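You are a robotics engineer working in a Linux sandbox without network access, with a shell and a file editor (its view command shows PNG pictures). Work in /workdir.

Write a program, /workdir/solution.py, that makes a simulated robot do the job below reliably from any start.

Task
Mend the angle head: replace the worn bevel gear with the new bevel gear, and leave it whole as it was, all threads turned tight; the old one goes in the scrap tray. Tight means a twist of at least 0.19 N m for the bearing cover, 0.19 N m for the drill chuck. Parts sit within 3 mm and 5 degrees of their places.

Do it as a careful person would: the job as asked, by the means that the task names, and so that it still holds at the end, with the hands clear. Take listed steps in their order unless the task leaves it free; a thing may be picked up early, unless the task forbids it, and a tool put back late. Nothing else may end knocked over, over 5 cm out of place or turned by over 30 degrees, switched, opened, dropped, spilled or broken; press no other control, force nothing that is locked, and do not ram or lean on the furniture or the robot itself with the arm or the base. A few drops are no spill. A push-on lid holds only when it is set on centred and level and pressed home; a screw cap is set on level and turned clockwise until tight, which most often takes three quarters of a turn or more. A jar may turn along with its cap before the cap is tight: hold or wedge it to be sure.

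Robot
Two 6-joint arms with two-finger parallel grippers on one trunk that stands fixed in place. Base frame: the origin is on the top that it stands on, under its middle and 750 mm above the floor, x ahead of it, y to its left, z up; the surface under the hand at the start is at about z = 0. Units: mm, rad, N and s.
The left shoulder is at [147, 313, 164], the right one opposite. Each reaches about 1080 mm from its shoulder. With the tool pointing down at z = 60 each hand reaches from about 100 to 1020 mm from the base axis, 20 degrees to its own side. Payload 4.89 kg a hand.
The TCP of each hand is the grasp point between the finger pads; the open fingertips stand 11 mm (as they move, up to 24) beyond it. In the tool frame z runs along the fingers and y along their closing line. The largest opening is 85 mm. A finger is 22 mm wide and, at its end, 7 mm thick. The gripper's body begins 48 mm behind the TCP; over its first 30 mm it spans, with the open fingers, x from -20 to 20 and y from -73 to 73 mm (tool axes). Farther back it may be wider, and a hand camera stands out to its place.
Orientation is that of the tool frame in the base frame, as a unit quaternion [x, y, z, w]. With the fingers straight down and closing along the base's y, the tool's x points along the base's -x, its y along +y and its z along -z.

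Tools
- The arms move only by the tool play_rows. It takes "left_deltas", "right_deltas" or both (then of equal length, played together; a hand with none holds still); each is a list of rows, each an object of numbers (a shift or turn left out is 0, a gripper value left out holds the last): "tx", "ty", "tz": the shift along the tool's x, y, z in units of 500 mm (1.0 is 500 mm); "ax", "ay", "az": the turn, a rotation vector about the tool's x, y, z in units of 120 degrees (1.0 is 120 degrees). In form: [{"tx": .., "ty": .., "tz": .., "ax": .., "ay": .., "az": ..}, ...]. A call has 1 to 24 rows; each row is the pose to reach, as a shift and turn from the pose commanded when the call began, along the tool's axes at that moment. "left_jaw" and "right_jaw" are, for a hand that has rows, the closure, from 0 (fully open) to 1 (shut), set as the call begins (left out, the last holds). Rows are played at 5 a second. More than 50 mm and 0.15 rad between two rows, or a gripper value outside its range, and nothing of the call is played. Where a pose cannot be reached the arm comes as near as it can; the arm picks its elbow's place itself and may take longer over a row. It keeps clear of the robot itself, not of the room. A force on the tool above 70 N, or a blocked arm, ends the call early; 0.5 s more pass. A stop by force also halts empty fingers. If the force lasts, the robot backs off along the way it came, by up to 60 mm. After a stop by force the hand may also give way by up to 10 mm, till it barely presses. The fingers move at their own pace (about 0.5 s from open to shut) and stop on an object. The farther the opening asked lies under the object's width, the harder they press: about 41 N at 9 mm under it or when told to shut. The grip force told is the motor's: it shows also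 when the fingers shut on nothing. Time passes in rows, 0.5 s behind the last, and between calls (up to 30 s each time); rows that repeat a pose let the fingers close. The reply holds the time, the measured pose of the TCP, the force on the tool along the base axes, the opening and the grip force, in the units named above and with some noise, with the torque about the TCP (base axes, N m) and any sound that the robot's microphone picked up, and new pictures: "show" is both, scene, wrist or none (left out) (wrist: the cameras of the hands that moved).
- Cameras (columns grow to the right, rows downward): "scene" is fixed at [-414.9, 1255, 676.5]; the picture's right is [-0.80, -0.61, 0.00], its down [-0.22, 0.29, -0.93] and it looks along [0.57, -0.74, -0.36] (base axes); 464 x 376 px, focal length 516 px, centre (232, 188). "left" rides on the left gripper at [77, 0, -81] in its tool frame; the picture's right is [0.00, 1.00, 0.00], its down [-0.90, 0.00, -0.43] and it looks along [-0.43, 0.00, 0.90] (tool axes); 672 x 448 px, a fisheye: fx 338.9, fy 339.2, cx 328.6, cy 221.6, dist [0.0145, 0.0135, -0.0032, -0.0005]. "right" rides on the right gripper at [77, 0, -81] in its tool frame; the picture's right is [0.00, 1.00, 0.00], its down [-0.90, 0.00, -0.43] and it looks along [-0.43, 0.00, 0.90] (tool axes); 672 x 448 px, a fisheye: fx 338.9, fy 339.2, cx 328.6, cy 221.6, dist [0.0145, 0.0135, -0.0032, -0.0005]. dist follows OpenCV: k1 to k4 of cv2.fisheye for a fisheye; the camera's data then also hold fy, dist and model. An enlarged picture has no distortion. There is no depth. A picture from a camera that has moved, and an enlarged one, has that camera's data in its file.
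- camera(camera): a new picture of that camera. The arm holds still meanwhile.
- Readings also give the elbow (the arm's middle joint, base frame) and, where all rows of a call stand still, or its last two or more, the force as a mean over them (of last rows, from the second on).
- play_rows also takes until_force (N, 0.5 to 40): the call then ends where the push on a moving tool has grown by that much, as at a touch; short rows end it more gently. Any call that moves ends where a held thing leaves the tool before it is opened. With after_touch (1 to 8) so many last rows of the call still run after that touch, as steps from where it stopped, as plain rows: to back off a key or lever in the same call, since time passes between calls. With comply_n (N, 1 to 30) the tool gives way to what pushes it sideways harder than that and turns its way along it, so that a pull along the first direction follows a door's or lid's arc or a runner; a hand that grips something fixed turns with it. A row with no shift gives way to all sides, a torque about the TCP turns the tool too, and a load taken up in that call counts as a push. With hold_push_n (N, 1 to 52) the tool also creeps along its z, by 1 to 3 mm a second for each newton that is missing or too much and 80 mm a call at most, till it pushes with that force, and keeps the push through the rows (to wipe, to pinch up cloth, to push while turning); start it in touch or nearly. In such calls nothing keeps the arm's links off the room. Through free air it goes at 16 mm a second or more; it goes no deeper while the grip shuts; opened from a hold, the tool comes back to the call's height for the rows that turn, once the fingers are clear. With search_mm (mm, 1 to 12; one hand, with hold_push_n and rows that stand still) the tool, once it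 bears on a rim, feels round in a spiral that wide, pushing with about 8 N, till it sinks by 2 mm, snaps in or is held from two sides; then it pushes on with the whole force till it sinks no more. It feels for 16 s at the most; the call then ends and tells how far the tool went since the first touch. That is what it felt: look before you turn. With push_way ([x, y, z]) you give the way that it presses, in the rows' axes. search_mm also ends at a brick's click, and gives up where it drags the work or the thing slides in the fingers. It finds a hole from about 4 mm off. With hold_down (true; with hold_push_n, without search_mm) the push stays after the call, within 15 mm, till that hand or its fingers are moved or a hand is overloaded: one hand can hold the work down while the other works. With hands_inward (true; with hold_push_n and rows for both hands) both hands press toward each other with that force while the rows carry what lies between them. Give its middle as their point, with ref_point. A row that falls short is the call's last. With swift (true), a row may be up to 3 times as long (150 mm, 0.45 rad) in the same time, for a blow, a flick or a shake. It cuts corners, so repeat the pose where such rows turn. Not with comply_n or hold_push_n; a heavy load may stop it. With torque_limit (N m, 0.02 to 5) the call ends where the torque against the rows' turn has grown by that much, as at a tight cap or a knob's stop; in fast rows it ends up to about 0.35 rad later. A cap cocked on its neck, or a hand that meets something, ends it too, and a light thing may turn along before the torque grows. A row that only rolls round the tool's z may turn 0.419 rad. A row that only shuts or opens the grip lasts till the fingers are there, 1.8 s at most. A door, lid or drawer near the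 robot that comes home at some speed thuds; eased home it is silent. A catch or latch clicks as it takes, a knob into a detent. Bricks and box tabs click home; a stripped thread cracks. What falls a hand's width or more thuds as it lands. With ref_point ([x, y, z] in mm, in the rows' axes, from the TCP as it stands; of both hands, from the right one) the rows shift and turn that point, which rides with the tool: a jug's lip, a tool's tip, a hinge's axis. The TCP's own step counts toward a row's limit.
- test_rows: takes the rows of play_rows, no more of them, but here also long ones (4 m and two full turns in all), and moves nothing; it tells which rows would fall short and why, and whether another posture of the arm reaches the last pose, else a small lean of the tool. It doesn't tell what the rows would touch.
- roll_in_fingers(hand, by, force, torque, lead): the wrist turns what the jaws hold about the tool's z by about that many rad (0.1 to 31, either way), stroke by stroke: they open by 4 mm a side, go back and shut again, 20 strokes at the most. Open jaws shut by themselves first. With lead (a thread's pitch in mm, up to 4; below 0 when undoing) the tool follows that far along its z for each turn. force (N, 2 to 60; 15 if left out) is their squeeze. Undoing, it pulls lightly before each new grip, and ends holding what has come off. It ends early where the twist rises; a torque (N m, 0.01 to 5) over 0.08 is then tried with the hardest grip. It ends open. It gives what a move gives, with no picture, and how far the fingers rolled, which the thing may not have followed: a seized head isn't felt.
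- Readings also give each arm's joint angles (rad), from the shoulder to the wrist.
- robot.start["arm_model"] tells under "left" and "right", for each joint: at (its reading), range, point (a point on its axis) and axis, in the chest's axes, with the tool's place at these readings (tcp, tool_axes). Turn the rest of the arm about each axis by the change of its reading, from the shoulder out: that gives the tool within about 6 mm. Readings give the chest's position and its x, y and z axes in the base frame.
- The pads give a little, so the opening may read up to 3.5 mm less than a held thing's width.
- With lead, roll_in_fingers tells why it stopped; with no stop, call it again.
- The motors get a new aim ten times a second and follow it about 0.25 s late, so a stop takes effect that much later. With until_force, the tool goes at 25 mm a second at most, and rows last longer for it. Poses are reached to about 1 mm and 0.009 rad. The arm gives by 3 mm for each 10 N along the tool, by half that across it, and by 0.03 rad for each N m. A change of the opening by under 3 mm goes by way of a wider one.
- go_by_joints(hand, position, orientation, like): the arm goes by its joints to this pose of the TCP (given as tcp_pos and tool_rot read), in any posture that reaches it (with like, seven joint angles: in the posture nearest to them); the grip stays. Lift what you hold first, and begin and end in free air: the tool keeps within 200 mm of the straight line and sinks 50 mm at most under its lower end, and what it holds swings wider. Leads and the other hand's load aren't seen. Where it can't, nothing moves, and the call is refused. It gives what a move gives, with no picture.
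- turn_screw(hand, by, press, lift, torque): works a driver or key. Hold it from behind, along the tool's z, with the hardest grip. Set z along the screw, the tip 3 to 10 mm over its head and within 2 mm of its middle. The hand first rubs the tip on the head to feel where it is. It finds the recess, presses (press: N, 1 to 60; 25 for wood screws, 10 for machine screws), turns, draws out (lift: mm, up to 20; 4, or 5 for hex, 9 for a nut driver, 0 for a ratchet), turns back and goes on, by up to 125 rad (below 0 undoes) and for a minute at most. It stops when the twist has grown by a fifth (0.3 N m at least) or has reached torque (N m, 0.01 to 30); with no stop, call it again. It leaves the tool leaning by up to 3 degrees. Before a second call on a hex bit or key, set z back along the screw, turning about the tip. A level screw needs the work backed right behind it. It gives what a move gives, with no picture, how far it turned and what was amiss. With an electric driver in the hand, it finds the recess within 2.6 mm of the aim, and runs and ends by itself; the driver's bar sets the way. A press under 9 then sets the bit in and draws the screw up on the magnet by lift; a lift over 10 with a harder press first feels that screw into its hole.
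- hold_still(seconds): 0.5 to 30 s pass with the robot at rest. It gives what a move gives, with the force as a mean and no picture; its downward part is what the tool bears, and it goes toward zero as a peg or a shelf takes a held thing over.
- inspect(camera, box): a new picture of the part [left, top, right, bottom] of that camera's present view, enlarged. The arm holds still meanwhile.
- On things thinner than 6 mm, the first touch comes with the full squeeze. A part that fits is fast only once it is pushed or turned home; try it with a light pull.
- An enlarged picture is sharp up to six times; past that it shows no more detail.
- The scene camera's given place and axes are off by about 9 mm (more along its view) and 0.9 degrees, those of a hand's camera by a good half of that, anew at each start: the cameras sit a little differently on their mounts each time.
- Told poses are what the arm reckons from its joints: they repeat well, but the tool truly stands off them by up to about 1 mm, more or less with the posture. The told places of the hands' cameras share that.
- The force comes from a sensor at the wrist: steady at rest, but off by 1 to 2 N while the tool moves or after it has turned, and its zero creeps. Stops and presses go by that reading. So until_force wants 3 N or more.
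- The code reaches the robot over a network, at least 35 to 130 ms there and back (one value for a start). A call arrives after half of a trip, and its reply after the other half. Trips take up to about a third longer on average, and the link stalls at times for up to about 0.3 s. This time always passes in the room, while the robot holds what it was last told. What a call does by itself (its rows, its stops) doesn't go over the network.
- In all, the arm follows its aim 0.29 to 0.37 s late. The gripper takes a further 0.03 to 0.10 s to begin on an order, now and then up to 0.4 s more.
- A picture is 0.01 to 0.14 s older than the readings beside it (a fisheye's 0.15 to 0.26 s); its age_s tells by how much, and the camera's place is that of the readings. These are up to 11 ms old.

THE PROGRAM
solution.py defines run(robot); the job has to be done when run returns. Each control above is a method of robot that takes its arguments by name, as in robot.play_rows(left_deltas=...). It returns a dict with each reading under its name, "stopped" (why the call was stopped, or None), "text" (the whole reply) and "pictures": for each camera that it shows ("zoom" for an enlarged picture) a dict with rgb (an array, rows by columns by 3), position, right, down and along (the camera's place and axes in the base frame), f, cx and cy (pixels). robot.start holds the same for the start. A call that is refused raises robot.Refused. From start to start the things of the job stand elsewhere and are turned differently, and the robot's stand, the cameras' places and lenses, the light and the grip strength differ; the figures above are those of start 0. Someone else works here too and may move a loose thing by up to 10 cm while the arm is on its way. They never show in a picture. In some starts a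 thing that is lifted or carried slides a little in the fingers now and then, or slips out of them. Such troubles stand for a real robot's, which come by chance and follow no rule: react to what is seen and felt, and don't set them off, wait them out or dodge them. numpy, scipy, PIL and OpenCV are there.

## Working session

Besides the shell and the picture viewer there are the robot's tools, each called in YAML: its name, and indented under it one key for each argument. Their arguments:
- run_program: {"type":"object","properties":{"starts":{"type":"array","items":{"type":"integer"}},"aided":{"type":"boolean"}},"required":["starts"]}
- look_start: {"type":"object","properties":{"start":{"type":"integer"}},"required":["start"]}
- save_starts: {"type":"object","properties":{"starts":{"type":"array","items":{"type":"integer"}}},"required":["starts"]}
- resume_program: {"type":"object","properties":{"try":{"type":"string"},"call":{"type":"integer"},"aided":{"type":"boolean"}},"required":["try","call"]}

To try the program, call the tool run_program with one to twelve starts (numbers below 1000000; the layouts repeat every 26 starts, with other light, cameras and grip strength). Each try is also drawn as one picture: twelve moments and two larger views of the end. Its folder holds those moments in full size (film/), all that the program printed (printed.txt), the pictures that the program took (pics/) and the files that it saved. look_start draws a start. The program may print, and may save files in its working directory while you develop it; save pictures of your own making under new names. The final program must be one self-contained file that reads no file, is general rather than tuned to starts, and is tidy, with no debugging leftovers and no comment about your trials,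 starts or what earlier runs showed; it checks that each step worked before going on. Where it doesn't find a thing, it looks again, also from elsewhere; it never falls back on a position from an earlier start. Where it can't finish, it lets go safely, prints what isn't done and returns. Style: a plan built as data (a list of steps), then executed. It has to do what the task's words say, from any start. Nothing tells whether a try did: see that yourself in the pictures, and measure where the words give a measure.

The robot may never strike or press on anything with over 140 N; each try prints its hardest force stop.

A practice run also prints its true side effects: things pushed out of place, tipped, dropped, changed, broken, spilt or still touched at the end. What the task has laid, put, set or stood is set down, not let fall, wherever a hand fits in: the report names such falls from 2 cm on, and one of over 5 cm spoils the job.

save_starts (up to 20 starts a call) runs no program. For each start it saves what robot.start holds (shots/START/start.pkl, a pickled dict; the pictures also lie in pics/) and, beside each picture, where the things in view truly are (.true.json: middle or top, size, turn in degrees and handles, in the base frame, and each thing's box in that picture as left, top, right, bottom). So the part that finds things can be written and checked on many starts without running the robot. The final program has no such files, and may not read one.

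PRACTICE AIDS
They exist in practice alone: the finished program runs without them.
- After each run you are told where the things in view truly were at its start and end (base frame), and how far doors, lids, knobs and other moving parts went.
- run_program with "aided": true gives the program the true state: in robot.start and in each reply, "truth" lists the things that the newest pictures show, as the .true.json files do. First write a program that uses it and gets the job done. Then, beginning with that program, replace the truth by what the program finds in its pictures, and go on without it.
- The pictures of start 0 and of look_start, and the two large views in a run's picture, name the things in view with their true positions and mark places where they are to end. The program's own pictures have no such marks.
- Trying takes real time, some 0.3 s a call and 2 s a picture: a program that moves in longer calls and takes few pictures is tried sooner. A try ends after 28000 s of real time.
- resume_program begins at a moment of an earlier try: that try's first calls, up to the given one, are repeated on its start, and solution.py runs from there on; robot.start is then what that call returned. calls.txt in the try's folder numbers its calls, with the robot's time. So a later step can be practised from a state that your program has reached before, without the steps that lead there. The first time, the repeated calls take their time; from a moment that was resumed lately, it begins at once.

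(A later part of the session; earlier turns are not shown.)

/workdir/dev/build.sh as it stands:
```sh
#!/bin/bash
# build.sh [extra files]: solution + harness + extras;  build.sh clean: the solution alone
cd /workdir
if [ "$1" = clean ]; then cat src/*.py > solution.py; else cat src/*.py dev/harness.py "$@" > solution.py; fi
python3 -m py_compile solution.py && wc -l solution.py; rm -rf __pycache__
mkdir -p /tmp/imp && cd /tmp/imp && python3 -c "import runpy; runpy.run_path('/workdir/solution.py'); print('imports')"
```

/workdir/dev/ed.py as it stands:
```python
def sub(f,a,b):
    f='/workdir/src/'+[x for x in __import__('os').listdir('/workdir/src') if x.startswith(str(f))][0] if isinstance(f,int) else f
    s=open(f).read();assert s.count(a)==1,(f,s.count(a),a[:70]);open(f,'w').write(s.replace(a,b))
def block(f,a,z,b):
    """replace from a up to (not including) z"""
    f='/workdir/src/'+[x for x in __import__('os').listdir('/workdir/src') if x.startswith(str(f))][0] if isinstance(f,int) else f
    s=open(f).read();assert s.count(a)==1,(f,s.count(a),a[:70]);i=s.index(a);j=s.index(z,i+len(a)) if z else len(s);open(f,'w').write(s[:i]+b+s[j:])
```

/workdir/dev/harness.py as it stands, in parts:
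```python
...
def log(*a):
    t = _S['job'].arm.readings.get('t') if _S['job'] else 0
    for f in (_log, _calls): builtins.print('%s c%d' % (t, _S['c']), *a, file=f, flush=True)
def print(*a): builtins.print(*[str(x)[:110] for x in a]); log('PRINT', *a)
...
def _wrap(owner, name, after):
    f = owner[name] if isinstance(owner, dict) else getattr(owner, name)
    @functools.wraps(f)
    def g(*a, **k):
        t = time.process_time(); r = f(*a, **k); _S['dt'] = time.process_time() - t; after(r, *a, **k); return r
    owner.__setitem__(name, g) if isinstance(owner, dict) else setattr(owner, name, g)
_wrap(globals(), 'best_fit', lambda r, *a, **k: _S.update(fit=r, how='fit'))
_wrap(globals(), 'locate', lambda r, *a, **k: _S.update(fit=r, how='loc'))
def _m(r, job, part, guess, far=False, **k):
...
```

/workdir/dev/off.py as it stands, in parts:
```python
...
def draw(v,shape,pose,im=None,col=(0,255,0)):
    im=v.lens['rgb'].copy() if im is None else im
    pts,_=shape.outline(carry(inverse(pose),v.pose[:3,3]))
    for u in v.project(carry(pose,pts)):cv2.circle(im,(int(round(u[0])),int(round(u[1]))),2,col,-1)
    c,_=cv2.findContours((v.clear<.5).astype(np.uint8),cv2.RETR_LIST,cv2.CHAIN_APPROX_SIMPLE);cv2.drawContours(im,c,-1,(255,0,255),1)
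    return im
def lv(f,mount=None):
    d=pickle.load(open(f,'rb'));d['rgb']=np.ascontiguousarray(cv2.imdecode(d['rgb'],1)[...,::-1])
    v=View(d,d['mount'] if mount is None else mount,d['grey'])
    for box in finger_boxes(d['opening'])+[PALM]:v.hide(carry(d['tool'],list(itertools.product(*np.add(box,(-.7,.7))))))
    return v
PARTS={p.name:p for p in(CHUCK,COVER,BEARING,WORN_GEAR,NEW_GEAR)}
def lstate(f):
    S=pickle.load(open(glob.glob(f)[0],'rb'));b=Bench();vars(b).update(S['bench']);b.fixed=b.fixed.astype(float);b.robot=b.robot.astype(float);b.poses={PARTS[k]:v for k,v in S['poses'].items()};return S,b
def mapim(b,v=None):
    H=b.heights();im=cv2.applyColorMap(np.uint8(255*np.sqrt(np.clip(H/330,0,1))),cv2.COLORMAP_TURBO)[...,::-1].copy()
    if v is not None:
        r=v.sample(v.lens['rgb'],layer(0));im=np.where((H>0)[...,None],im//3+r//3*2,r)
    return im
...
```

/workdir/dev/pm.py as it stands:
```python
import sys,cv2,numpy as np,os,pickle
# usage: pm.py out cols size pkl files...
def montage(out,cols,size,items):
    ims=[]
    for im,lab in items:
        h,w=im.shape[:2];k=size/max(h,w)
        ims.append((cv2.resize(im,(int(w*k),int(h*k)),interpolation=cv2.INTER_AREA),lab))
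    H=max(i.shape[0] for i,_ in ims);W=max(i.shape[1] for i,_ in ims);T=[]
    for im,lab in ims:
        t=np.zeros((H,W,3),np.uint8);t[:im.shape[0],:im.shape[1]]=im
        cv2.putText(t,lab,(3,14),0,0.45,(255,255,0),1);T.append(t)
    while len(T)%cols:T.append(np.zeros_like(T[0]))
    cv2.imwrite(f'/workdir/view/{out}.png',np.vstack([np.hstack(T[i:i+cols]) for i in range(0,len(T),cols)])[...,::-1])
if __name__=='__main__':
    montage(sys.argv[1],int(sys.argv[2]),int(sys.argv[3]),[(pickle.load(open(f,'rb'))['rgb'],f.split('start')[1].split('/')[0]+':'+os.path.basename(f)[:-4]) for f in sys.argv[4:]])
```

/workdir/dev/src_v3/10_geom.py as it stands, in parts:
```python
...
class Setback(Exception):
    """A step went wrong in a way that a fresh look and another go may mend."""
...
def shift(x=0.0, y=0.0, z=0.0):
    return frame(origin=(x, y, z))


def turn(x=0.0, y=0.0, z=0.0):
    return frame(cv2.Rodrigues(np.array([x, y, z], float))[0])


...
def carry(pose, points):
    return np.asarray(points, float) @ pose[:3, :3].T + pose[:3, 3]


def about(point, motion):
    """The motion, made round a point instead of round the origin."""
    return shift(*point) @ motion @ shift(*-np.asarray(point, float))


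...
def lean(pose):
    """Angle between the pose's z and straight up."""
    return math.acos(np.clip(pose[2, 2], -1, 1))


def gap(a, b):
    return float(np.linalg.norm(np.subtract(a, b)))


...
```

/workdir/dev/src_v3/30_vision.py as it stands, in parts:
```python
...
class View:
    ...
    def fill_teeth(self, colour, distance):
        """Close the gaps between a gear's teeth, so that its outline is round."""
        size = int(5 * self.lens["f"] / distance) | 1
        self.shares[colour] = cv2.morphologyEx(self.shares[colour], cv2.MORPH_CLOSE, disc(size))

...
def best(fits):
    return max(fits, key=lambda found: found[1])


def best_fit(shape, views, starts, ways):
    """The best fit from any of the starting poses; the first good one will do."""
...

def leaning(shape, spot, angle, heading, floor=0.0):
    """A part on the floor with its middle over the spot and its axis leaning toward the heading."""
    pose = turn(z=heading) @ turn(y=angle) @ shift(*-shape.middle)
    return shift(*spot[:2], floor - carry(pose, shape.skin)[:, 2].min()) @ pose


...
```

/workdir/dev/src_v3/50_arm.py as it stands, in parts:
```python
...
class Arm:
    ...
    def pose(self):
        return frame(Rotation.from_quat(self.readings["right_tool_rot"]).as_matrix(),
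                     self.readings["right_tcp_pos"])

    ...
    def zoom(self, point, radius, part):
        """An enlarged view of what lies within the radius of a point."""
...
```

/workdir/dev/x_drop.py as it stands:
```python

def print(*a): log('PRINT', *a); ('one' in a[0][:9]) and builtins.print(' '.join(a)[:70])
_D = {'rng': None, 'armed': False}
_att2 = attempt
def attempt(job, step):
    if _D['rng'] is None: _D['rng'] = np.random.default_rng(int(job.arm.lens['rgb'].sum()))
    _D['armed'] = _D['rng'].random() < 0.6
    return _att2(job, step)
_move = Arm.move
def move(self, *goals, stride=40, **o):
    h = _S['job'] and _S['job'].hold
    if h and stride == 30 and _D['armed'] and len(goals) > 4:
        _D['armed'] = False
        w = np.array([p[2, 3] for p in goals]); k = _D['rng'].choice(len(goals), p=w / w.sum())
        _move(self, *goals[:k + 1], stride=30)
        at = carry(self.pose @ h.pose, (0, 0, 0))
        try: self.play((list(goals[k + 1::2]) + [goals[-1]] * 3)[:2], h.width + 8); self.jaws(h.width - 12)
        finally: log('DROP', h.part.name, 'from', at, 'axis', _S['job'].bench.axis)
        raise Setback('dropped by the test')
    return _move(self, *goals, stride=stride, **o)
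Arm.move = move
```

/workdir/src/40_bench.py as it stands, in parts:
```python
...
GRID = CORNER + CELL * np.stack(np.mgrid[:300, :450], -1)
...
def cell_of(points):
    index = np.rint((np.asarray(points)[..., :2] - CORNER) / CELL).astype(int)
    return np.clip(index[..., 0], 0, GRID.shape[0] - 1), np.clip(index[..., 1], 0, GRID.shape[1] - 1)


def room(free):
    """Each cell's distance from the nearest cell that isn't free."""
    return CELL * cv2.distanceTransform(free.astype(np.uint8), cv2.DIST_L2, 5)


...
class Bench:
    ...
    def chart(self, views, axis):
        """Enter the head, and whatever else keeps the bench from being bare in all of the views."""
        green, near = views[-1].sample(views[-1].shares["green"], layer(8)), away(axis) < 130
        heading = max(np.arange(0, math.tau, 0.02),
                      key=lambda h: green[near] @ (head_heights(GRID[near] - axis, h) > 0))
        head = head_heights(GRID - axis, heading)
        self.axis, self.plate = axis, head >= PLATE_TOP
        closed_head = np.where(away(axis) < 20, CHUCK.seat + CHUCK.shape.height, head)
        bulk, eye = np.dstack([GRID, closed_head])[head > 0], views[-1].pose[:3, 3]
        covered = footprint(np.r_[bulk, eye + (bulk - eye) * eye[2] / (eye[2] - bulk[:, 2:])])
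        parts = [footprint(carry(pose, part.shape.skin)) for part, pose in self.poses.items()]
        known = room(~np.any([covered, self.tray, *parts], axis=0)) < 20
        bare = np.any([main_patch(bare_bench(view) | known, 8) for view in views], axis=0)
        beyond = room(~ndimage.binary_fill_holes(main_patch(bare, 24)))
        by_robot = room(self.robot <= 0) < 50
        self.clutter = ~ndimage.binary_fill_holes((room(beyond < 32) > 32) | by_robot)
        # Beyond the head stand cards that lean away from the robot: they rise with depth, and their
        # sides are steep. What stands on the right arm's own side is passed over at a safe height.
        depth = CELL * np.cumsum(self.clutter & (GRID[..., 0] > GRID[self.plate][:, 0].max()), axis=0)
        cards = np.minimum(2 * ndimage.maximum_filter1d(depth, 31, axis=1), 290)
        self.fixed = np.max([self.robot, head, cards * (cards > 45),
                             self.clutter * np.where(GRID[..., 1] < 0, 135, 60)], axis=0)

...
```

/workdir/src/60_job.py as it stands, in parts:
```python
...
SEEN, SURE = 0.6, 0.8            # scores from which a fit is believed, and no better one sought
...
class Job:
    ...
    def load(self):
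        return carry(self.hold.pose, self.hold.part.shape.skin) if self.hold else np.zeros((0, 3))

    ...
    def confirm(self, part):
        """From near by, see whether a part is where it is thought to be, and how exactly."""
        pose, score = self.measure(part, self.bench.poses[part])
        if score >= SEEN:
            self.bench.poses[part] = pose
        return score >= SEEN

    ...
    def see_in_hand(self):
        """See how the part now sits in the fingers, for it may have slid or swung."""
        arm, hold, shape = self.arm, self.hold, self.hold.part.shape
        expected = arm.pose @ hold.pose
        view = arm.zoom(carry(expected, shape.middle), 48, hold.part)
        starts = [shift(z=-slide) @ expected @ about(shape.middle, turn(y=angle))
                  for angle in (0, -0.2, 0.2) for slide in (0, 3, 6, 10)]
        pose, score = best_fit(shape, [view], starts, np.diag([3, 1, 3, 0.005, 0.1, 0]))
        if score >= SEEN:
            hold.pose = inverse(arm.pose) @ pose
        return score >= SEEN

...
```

View /workdir/view/a.png

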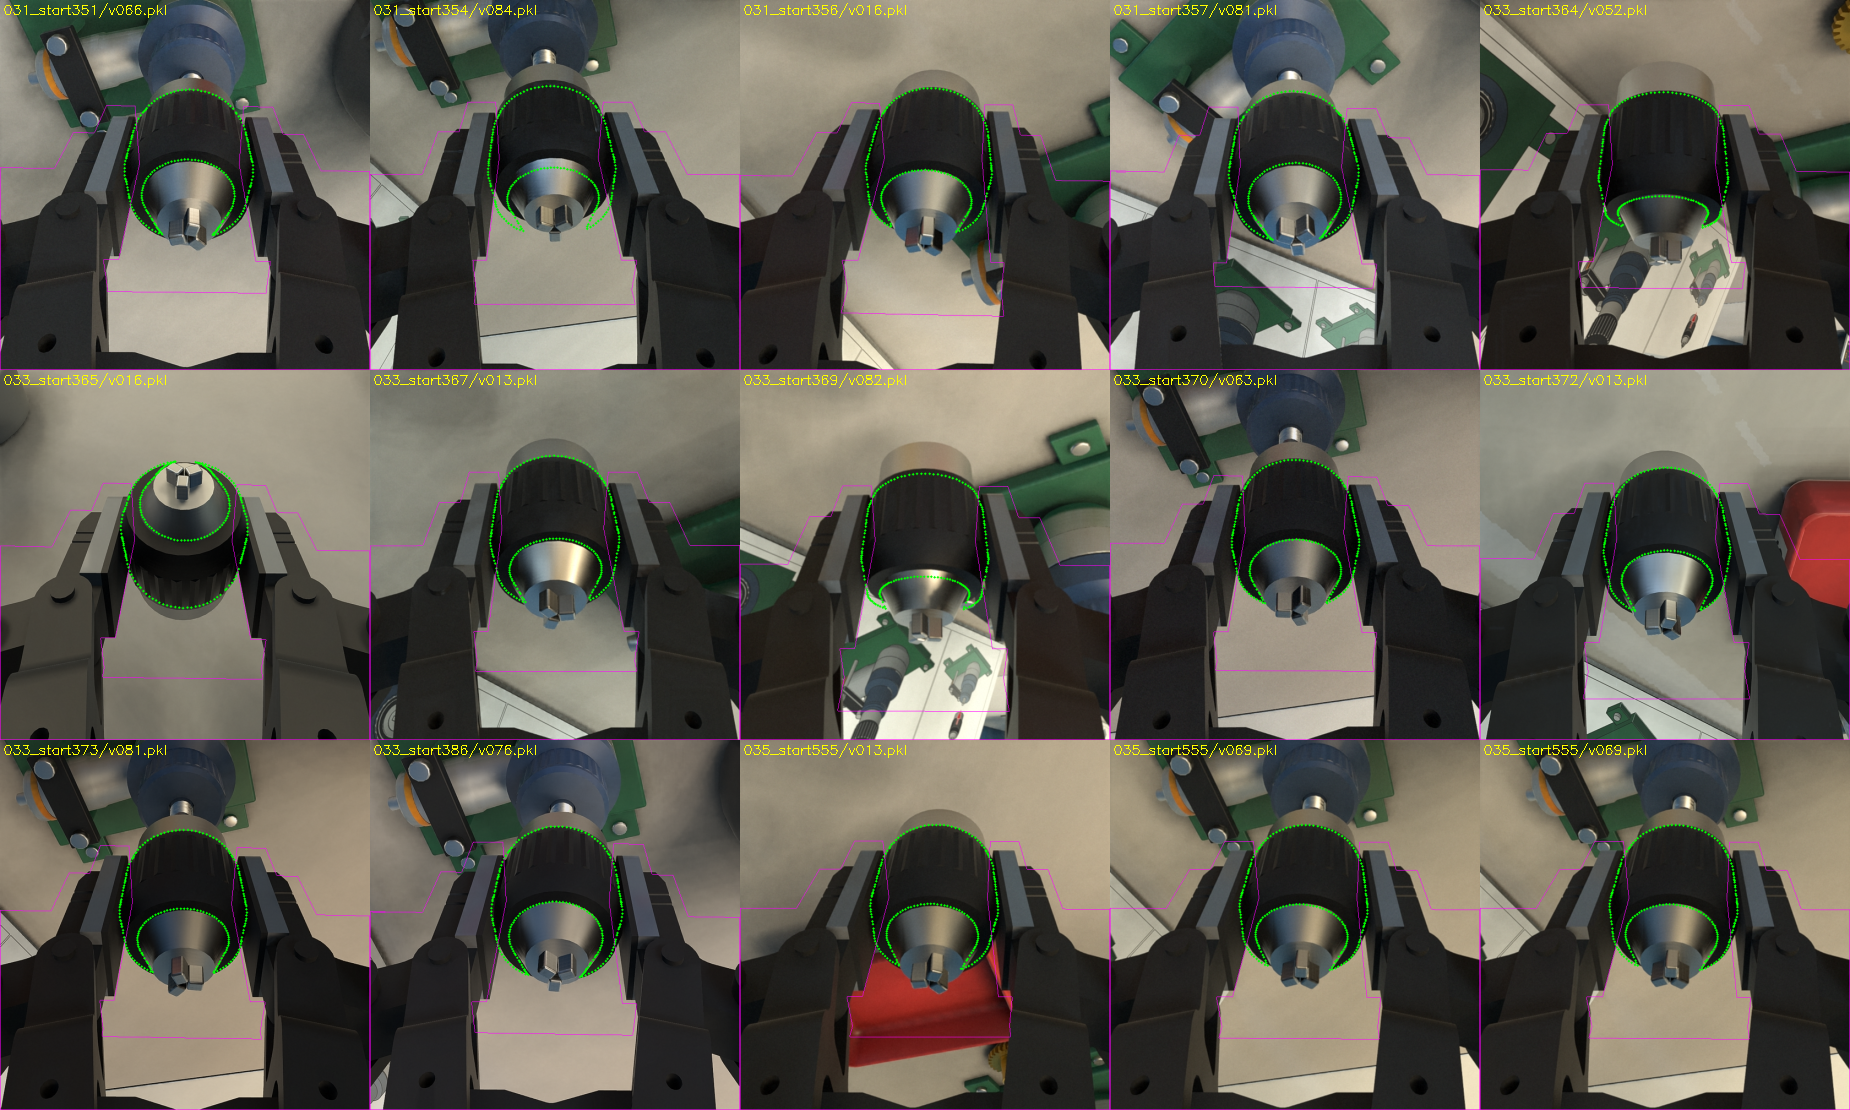

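```bash
cd /workdir && cat > dev/tih.py <<'E'
import sys; sys.path.insert(0,'/workdir/dev')
from ihset import *
import multiprocessing as mp
cv2.setNumThreads(1)
D=pickle.load(open('/tmp/ihset.pkl','rb'))
def old(shape,view,expected):
    starts=[shift(z=-s)@expected@about(shape.middle,turn(y=a)) for a in (0,-.2,.2) for s in (0,3,6,10)]
    return best_fit(shape,[view],starts,np.diag([3,1,3,.005,.1,0]))
def none(shape,view,expected):return expected,1
def new(shape,view,expected,lat=.5,tl=.01,pen=.01,sw=.2,vz=2):
    ways=np.r_[np.diag([lat,lat,lat,.002,tl,0])[:5],[[*vz*expected[2,:3],0,0,0]]]
    fits=[]
    for a in (0,-.2,.2):
        for s in (0,3,6,10):
            p,sc=best_fit(shape,[view],[shift(z=-s)@expected@about(shape.middle,turn(y=a))],ways if a==0 else np.diag([3,1,3,.005,.1,0]))
            fits.append((p,sc-pen*gap(carry(p,shape.middle),carry(expected,shape.middle))-sw*(a!=0)))
        if best(fits)[1]>1-sw:break
    return best(fits)
V=dict(none=none,old=old,new=new,tight=functools.partial(new,lat=.2,tl=.003,vz=1),tighter=functools.partial(new,lat=.1,tl=.002,vz=.5))
if os.environ.get('VAR'):V=eval(os.environ['VAR'])
def go(x):
    vf,n,E,c,t=x;p=PARTS[n];v=lv(vf)
    if 'gear' in n:v.fill_teeth(p.shape.colour,gap(carry(E,p.shape.middle),v.pose[:3,3]))
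    o=[]
    for f in V.values():
        P,s=f(p.shape,v,E)
        if s<.6:P=E
        d=carry(P,p.shape.middle)-c;l=np.degrees(lean(P));o.append((np.hypot(*d[:2]),abs(d[2]),min(abs(l-t),abs(180-l-t)),s))
    return o
if __name__=='__main__':
    R=np.array(mp.Pool(2).map(go,D));pickle.dump(R,open('/tmp/R.pkl','wb'))
    for n in PARTS:
      for up in (1,0):
        k=np.array([x[1]==n and (lean(x[2])<.1)==up for x in D]);print(n,'upright' if up else 'lying',k.sum())
        for i,name in enumerate(V):print('   %-8s'%name,'xy',np.percentile(R[k,i,0],[50,90,100]).round(1),'z',np.percentile(R[k,i,1],[50,90,100]).round(1),'tilt',np.percentile(R[k,i,2],[50,90,100]).round(1),'score',np.percentile(R[k,i,3],[0,5,50]))
E
time python3 dev/tih.py
```

```text
drill chuck upright 123
   none     xy [0.9 1.8 3.1] z [0.6 1.7 4.8] tilt [0.2 0.8 2.5] score [1. 1. 1.]
   old      xy [ 1.   2.1 11.4] z [ 0.6  1.3 18.3] tilt [ 0.4  2.3 15. ] score [0.71 0.84 0.92]
   new      xy [0.9 1.6 2.9] z [0.5 1.1 2.3] tilt [0.2 0.8 2.6] score [0.6  0.79 0.89]
   tight    xy [0.9 1.6 2.9] z [0.5 1.2 2.8] tilt [0.2 0.8 2.6] score [0.55 0.75 0.89]
   tighter  xy [0.8 1.7 2.9] z [0.5 1.5 3.5] tilt [0.3 0.8 4.2] score [0.5  0.66 0.87]
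drill chuck lying 23
   none     xy [ 0.8  2.3 15.1] z [1.  1.6 3.2] tilt [0.1 1.  3. ] score [1. 1. 1.]
   old      xy [ 1.2  2.4 15.1] z [0.9 2.6 3.2] tilt [ 0.7  2.  11.2] score [0.35 0.93 0.99]
   new      xy [ 1.1  2.4 15.1] z [0.6 1.2 1.6] tilt [0.3 1.  2.1] score [0.03 0.62 0.98]
   tight    xy [ 1.1  2.4 15.1] z [0.7 1.6 2.2] tilt [0.2 1.9 2.8] score [0.03 0.61 0.93]
   tighter  xy [ 1.1  2.4 15.1] z [0.6 2.  2.2] tilt [0.2 1.9 2.5] score [0.03 0.61 0.88]
bearing cover upright 82
   none     xy [0.6 1.4 2.6] z [0.5 1.7 8.5] tilt [0.2 0.8 1.9] score [1. 1. 1.]
   old      xy [0.8 1.3 2.4] z [0.4 0.9 1.9] tilt [0.6 1.  2.4] score [0.52 0.94 0.98]
   new      xy [0.7 1.2 2.2] z [0.4 1.  1.7] tilt [0.4 0.8 1.8] score [0.44 0.88 0.98]
   tight    xy [0.7 1.4 2.3] z [0.5 1.2 2. ] tilt [0.2 0.8 1.9] score [0.31 0.78 0.97]
   tighter  xy [0.6 1.4 2.5] z [0.5 1.3 2.9] tilt [0.2 1.  2.6] score [0.31 0.75 0.94]
bearing cover lying 37
   none     xy [0.7 1.4 2.8] z [0.8 1.7 2.9] tilt [0.5 1.3 2. ] score [1. 1. 1.]
   old      xy [1.1 2.8 6.3] z [0.6 2.3 3.8] tilt [ 0.8  3.  15.4] score [0.05 0.11 0.96]
   new      xy [0.9 1.5 2.8] z [0.7 2.5 3.2] tilt [0.6 1.1 1.8] score [-0.01 -0.    0.94]
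   tight    xy [0.7 1.4 2.8] z [1.1 2.5 3.6] tilt [ 0.5  1.3 12.1] score [-0.01  0.05  0.88]
   tighter  xy [0.6 1.6 2.8] z [1.2 3.  3.6] tilt [ 0.6  1.8 13.9] score [-0.01  0.    0.79]
ball bearing upright 73
   none     xy [0.7 1.2 3.2] z [0.4 1.5 5.4] tilt [ 0.2  0.7 23. ] score [1. 1. 1.]
   old      xy [0.7 1.4 2.2] z [0.5 1.3 2.8] tilt [0.3 0.7 5.6] score [1. 1. 1.]
   new      xy [0.7 1.5 2.7] z [0.5 1.1 2.6] tilt [0.3 0.6 6.8] score [0.77 0.97 0.99]
   tight    xy [0.7 1.4 3. ] z [0.5 1.1 2.6] tilt [0.2 0.7 6.8] score [0.77 0.97 0.99]
   tighter  xy [0.7 1.3 3.2] z [0.5 1.4 2.4] tilt [0.2 0.8 6.8] score [0.77 0.8  0.99]
ball bearing lying 14
   none     xy [0.7 1.7 2.3] z [0.5 1.1 1.2] tilt [0.1 0.8 3.9] score [1. 1. 1.]
   old      xy [0.9 1.3 1.6] z [ 0.4  5.5 10.1] tilt [0.4 0.8 0.9] score [0.   0.   0.97]
   new      xy [0.9 1.4 1.6] z [0.7 4.3 9.6] tilt [0.2 0.8 3.1] score [0.   0.   0.93]
   tight    xy [0.9 1.7 2.1] z [0.6 3.3 5.3] tilt [0.1 0.8 3.9] score [0.   0.   0.92]
   tighter  xy [0.9 1.7 2.2] z [0.6 2.2 3.2] tilt [0.1 0.8 1.2] score [0.   0.   0.77]
worn bevel gear upright 42
   none     xy [0.7 1.1 2.1] z [0.6 2.4 7.3] tilt [0.3 0.6 1.9] score [1. 1. 1.]
   old      xy [1.7 4.5 7. ] z [1.8 4.5 8. ] tilt [1.2 4.2 5.6] score [0.79 0.82 0.89]
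   new      xy [0.9 1.3 1.7] z [0.4 1.4 2.5] tilt [0.3 0.6 1.9] score [0.68 0.73 0.84]
   tight    xy [0.6 1.1 1.7] z [0.3 1.4 1.8] tilt [0.2 0.6 1.9] score [0.61 0.7  0.8 ]
   tighter  xy [0.8 1.3 5.7] z [0.5 1.5 6.3] tilt [0.3 0.8 1.9] score [0.59 0.65 0.78]
worn bevel gear lying 14
   none     xy [1.2 2.  3.8] z [0.4 0.8 0.9] tilt [0.5 4.6 6.6] score [1. 1. 1.]
   old      xy [1.3 6.  7.1] z [0.7 2.9 4.7] tilt [3.6 6.4 7.6] score [0.87 0.88 0.93]
   new      xy [1.3 2.4 4.5] z [0.6 2.1 2.8] tilt [0.7 1.8 5.5] score [0.71 0.76 0.84]
   tight    xy [1.  2.3 4. ] z [1.  3.5 7.2] tilt [0.6 4.6 7.4] score [0.68 0.7  0.82]
   tighter  xy [1.1 2.3 4. ] z [0.8 2.  2.4] tilt [1.  7.2 7.5] score [0.66 0.67 0.77]
new bevel gear upright 49
   none     xy [0.8 1.8 2.3] z [0.4 1.  1.7] tilt [0.2 0.6 2.9] score [1. 1. 1.]
   old      xy [0.8 1.6 2.4] z [0.5 1.2 4.3] tilt [0.5 1.1 1.7] score [0.92 0.94 0.99]
   new      xy [0.9 1.5 2. ] z [0.6 1.3 3.6] tilt [0.3 0.6 2.4] score [0.91 0.94 0.99]
   tight    xy [0.8 1.6 2. ] z [0.6 1.3 3.1] tilt [0.2 0.6 2.9] score [0.77 0.87 0.97]
   tighter  xy [0.8 1.8 2.3] z [0.7 1.6 4.4] tilt [0.2 0.6 2.9] score [0.71 0.82 0.94]
new bevel gear lying 18
   none     xy [0.8 1.7 2.9] z [1.5 3.3 4.8] tilt [0.4 1.9 3.5] score [1. 1. 1.]
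   old      xy [1.8 3.4 4.7] z [1.5 3.2 3.8] tilt [1.9 5.5 9.2] score [0.88 0.92 0.97]
   new      xy [1.  1.7 3.5] z [1.  2.  3.4] tilt [0.7 2.  6.8] score [0.75 0.78 0.89]
   tight    xy [0.9 1.6 3.6] z [0.9 3.3 5. ] tilt [0.5 5.2 6.9] score [0.68 0.72 0.87]
   tighter  xy [0.9 2.2 3.6] z [1.  3.4 5. ] tilt [0.6 5.2 6.9] score [0.68 0.72 0.83]
real	2m50.330s
user	5m28.041s
sys	0m3.790s
```

```bash
cd /workdir && cat > /tmp/e.py <<'E'
import sys; sys.path.insert(0,'/workdir/dev')
from ed import *
sub(30,'''def leaning(shape, spot''','''def fit_held(shape, view, expected):
    """A held part's pose and the score. It may well have slid down a little, but it seldom swings;
    one view tells these apart poorly, so the less likely poses have to fit better."""
    def tries(angle, ways, doubt):
        for slide in (0, 3, 6, 10):
            start = shift(z=-slide) @ expected @ about(shape.middle, turn(y=angle))
            pose, score = best_fit(shape, [view], [start], ways)
            moved = gap(carry(pose, shape.middle), carry(expected, shape.middle))
            yield pose, score - doubt - 0.01 * moved

    sliding = np.diag([0.5, 0.5, 0.5, 0.002, 0.01, 0])
    sliding[5, :3] = 2 * expected[2, :3]
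    fits = list(tries(0, sliding, doubt=0))
    for angle in (-0.2, 0.2):
        if best(fits)[1] < 0.8:
            fits += tries(angle, np.diag([3, 1, 3, 0.005, 0.1, 0]), doubt=0.2)
    return best(fits)


def leaning(shape, spot''')
block(60,'''        arm, hold, shape = self.arm, self.hold, self.hold.part.shape
        expected''','''        if score >= SEEN:
            hold.pose''','''        arm, hold, shape = self.arm, self.hold, self.hold.part.shape
        expected = arm.pose @ hold.pose
        pose, score = fit_held(shape, arm.zoom(carry(expected, shape.middle), 48, hold.part), expected)
''')
sub('/workdir/dev/harness.py','''_wrap(globals(), 'locate',''','''_wrap(globals(), 'fit_held', lambda r, *a, **k: _S.update(fit=r, how='held'))
_wrap(globals(), 'locate',''')
E
python3 /tmp/e.py; cat > /tmp/lo.py <<'E'
import sys; sys.path.insert(0,'/workdir/dev')
from ihset import *
D=pickle.load(open('/tmp/ihset.pkl','rb'));R=pickle.load(open('/tmp/R.pkl','rb'))[:,2]
ims=[]
for i in [i for i in np.argsort(R[:,3]) if lean(D[i][2])<.1 and 'worn' not in D[i][1]][:15]:
    vf,n,E,c,t=D[i];v=lv(vf);p=PARTS[n];P,s=fit_held(p.shape,v,E);ims.append((draw(v,p.shape,P),'%s %.2f z%d'%(vf[14:-4],s,c[2])))
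montage('a',5,370,ims)
print(sorted((round(R[i,3],2),D[i][1]) for i in range(len(D)) if D[i][3][2]>110)[:12])
E
python3 /tmp/lo.py
```

```text
[(np.float64(0.86), 'drill chuck'), (np.float64(0.86), 'drill chuck'), (np.float64(0.87), 'drill chuck'), (np.float64(0.87), 'drill chuck'), (np.float64(0.87), 'drill chuck'), (np.float64(0.87), 'drill chuck'), (np.float64(0.88), 'drill chuck'), (np.float64(0.89), 'drill chuck'), (np.float64(0.89), 'drill chuck'), (np.float64(0.89), 'drill chuck'), (np.float64(0.89), 'drill chuck'), (np.float64(0.89), 'drill chuck')]
```

View /workdir/view/a.png

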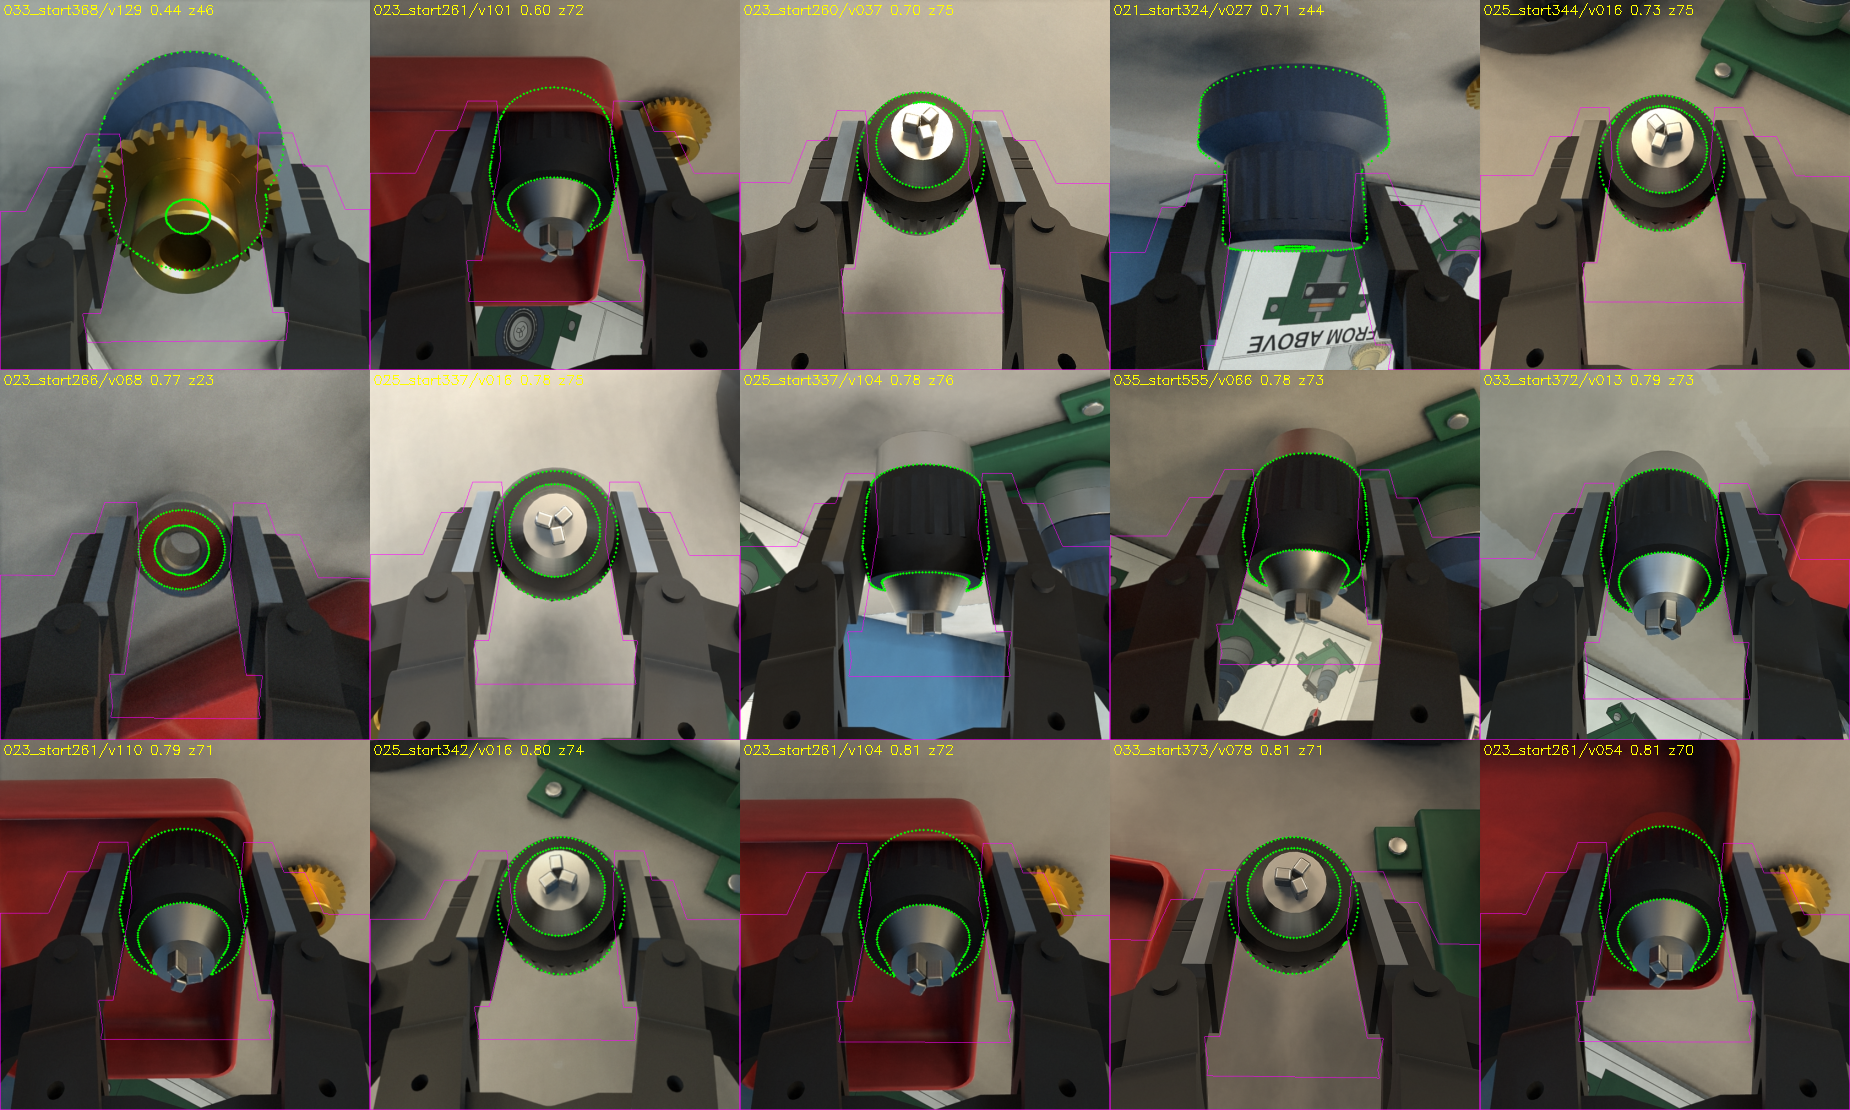

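```bash
cd /workdir && cat > dev/audit.py <<'E'
import glob,re,numpy as np,collections,os,sys
rows=[];sb=collections.Counter();wh=collections.defaultdict(list)
for f in sorted(glob.glob('runs/%s*/log.txt'%sys.argv[1])):
    for l in open(f):
        m=re.search(r'measure v(\d+) (.*?) (far)? (\w+) (-?\d\.\d\d) \[(.*?)\] ln(\d+) hd(-?\d+) TRUE (\[.*?\]) ln(\d+)',l)
        if m:rows.append((f[5:-8],int(m[1]),m[2],bool(m[3]),float(m[5]),np.array(m[6].split(),float),int(m[7]),np.array(eval(m[9])),int(m[10])))
        m=re.search(r'PRINT Setback.*?: (.*)',l)
        if m:
            k=re.sub(r'\d+','N',re.sub(r'drill chuck|bearing cover|ball bearing|\w+ bevel gear','X',m[1]))[:90];sb[k]+=1;wh[k].append(f[5:-8].replace('_start','/'))
        if 'leant' in l:sb['LEANT']+=1;wh['LEANT'].append(f[5:-8])
print(len(rows))
for r in rows:
    e=np.linalg.norm(r[5]-r[7]);t=abs(r[6]-r[8])
    if 'ball' in r[2]:t=min(t,abs(180-r[6]-r[8]))
    if r[4]>=(.8 if r[3] else .6) and (e>(8 if r[3] else 4) or t>10) or (not r[3] and r[4]<.6 and e<5):print(*r)
for k,n in sb.most_common():print(n,k,dict(collections.Counter(wh[k])) if n<40 else '')
E
python3 dev/audit.py '03'
```

```text
1690
030_start346 77 worn bevel gear True 0.85 [254.1 301.3  15.5] 180 [253. 302.  16.] 0
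030_start534 79 worn bevel gear True 0.87 [273.8 213.2  15.5] 180 [274. 214.  16.] 0
031_start347 73 worn bevel gear True 0.86 [272.2 238.2  15.5] 180 [273. 239.  16.] 0
031_start354 57 bearing cover False 0.92 [340.5 265.7  20.8] 0 [360. 297.  21.] 1
033_start367 33 worn bevel gear False 0.87 [220.2  51.   15.5] 0 [222. 460.  58.] 0
033_start367 39 new bevel gear True 0.98 [213.6 291.1  11.5] 0 [213. 279.  12.] 0
033_start367 40 new bevel gear False 0.99 [213.2 289.4  11.5] 0 [213. 279.  12.] 0
033_start367 42 new bevel gear True 1.0 [113.5 284.3  11.5] 0 [213. 279.  12.] 0
033_start367 43 new bevel gear False 1.0 [113.5 284.4  11.5] 0 [213. 279.  12.] 0
033_start367 45 new bevel gear False 0.99 [222.  459.9  57.7] 0 [213. 279.  12.] 0
033_start368 57 new bevel gear True 0.98 [242.5 346.2  11.5] 180 [231. 332.  53.] 0
033_start368 81 bearing cover False 0.39 [232.7 342.5  21.3] 1 [232. 342.  21.] 0
033_start368 104 new bevel gear True 0.95 [243.9 348.   11.5] 0 [231. 332.  53.] 0
033_start368 128 bearing cover False 0.27 [233.1 343.3  20. ] 4 [232. 342.  21.] 0
033_start368 130 bearing cover False 0.23 [287.6 137.3  21. ] 0 [287. 137.  21.] 0
033_start369 20 drill chuck False 0.53 [244.1 289.3  23.8] 117 [244. 290.  20.] 110
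033_start372 46 worn bevel gear True 0.97 [-113.2  -70.2   16. ] 125 [119. 394.  12.] 0
033_start372 56 worn bevel gear True 0.84 [-111.6  -73.4   16. ] 125 [119. 394.  12.] 0
033_start372 66 worn bevel gear True 0.91 [-111.8  -74.    16. ] 125 [119. 394.  12.] 0
033_start372 76 worn bevel gear True 0.98 [-113.8  -71.2   16. ] 125 [119. 394.  12.] 0
033_start372 86 worn bevel gear True 0.95 [-113.4  -70.9   16. ] 125 [119. 394.  12.] 0
033_start372 96 worn bevel gear True 0.92 [-111.5  -73.6   16. ] 125 [119. 394.  12.] 0
033_start372 106 worn bevel gear True 0.86 [-111.6  -73.8   16. ] 125 [119. 394.  12.] 0
033_start373 74 drill chuck True 0.92 [251.2 419.2  27.4] 0 [252. 414.  38.] 0
129 dropped by the test 
14 the fingers can't get at the part {'033/365': 7, '033/372': 7}
12 LEANT {'033_start364': 7, '033_start369': 1, '033_start371': 4}
10 stopped in row N (right hand): the held thing left the tool; the commanded pose is now the {'030/534': 2, '031/351': 1, '031/357': 2, '033/364': 2, '033/370': 1, '033/386': 1, '035/555': 1}
7 the X is no longer where it was {'031/348': 1, '033/368': 5, '033/369': 1}
6 the fingers didn't close on the X {'030/346': 1, '031/354': 1, '033/367': 1, '033/368': 1, '033/371': 1, '033/388': 1}
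3 the X doesn't come free {'030/534': 1, '031/350': 1, '033/364': 1}
3 the X slipped out of the fingers {'031/355': 1, '033/364': 1, '033/371': 1}
3 stopped in row N (right hand): the arm was blocked (forearm on something outside); the com {'033/364': 2, '033/369': 1}
2 stopped in row N (right hand): the arm was blocked (hand on something outside); the comman {'033/371': 2}
1 the X doesn't get tight {'031/347': 1}
1 there is no clear way for the hand {'033/364': 1}
1 the fingers had no room to take the X {'033/368': 1}
```

```bash
cd /workdir && cat > /tmp/e.py <<'E'
import sys; sys.path.insert(0,'/workdir/dev')
from ed import *
sub(40,'''        by_robot = room(self.robot <= 0) < 50
''','''        by_robot = (room(self.robot <= 0) < 50) & (GRID[..., 0] > -50)
''')
E
python3 /tmp/e.py; cat > /tmp/c.py <<'E'
import sys; sys.path.insert(0,'/workdir/dev')
from off import *
ims=[]
for s in ('033_start372','033_start364','031_start347','030_start534'):
    S,b=lstate('runs/%s/state04*'%s);vs=[lv('runs/%s/v%03d.pkl'%(s,i),S['mount']) for i in (2,3)];b.chart(vs,b.axis);ims.append(cv2.resize(mapim(b,vs[0]),None,fx=1.6,fy=1.6));print(room(b.clutter)[cell_of((-113,-70))])
cv2.imwrite('view/a.png',np.vstack([np.hstack(ims[:2]),np.hstack(ims[2:])])[...,::-1])
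E
python3 /tmp/c.py; dev/build.sh dev/x_drop.py; df -h /workdir | tail -1
```

```text
36.0
36.5907
33.5907
66.0
1848 solution.py
imports
/dev/vda        252G   15G   67G  19% /
```

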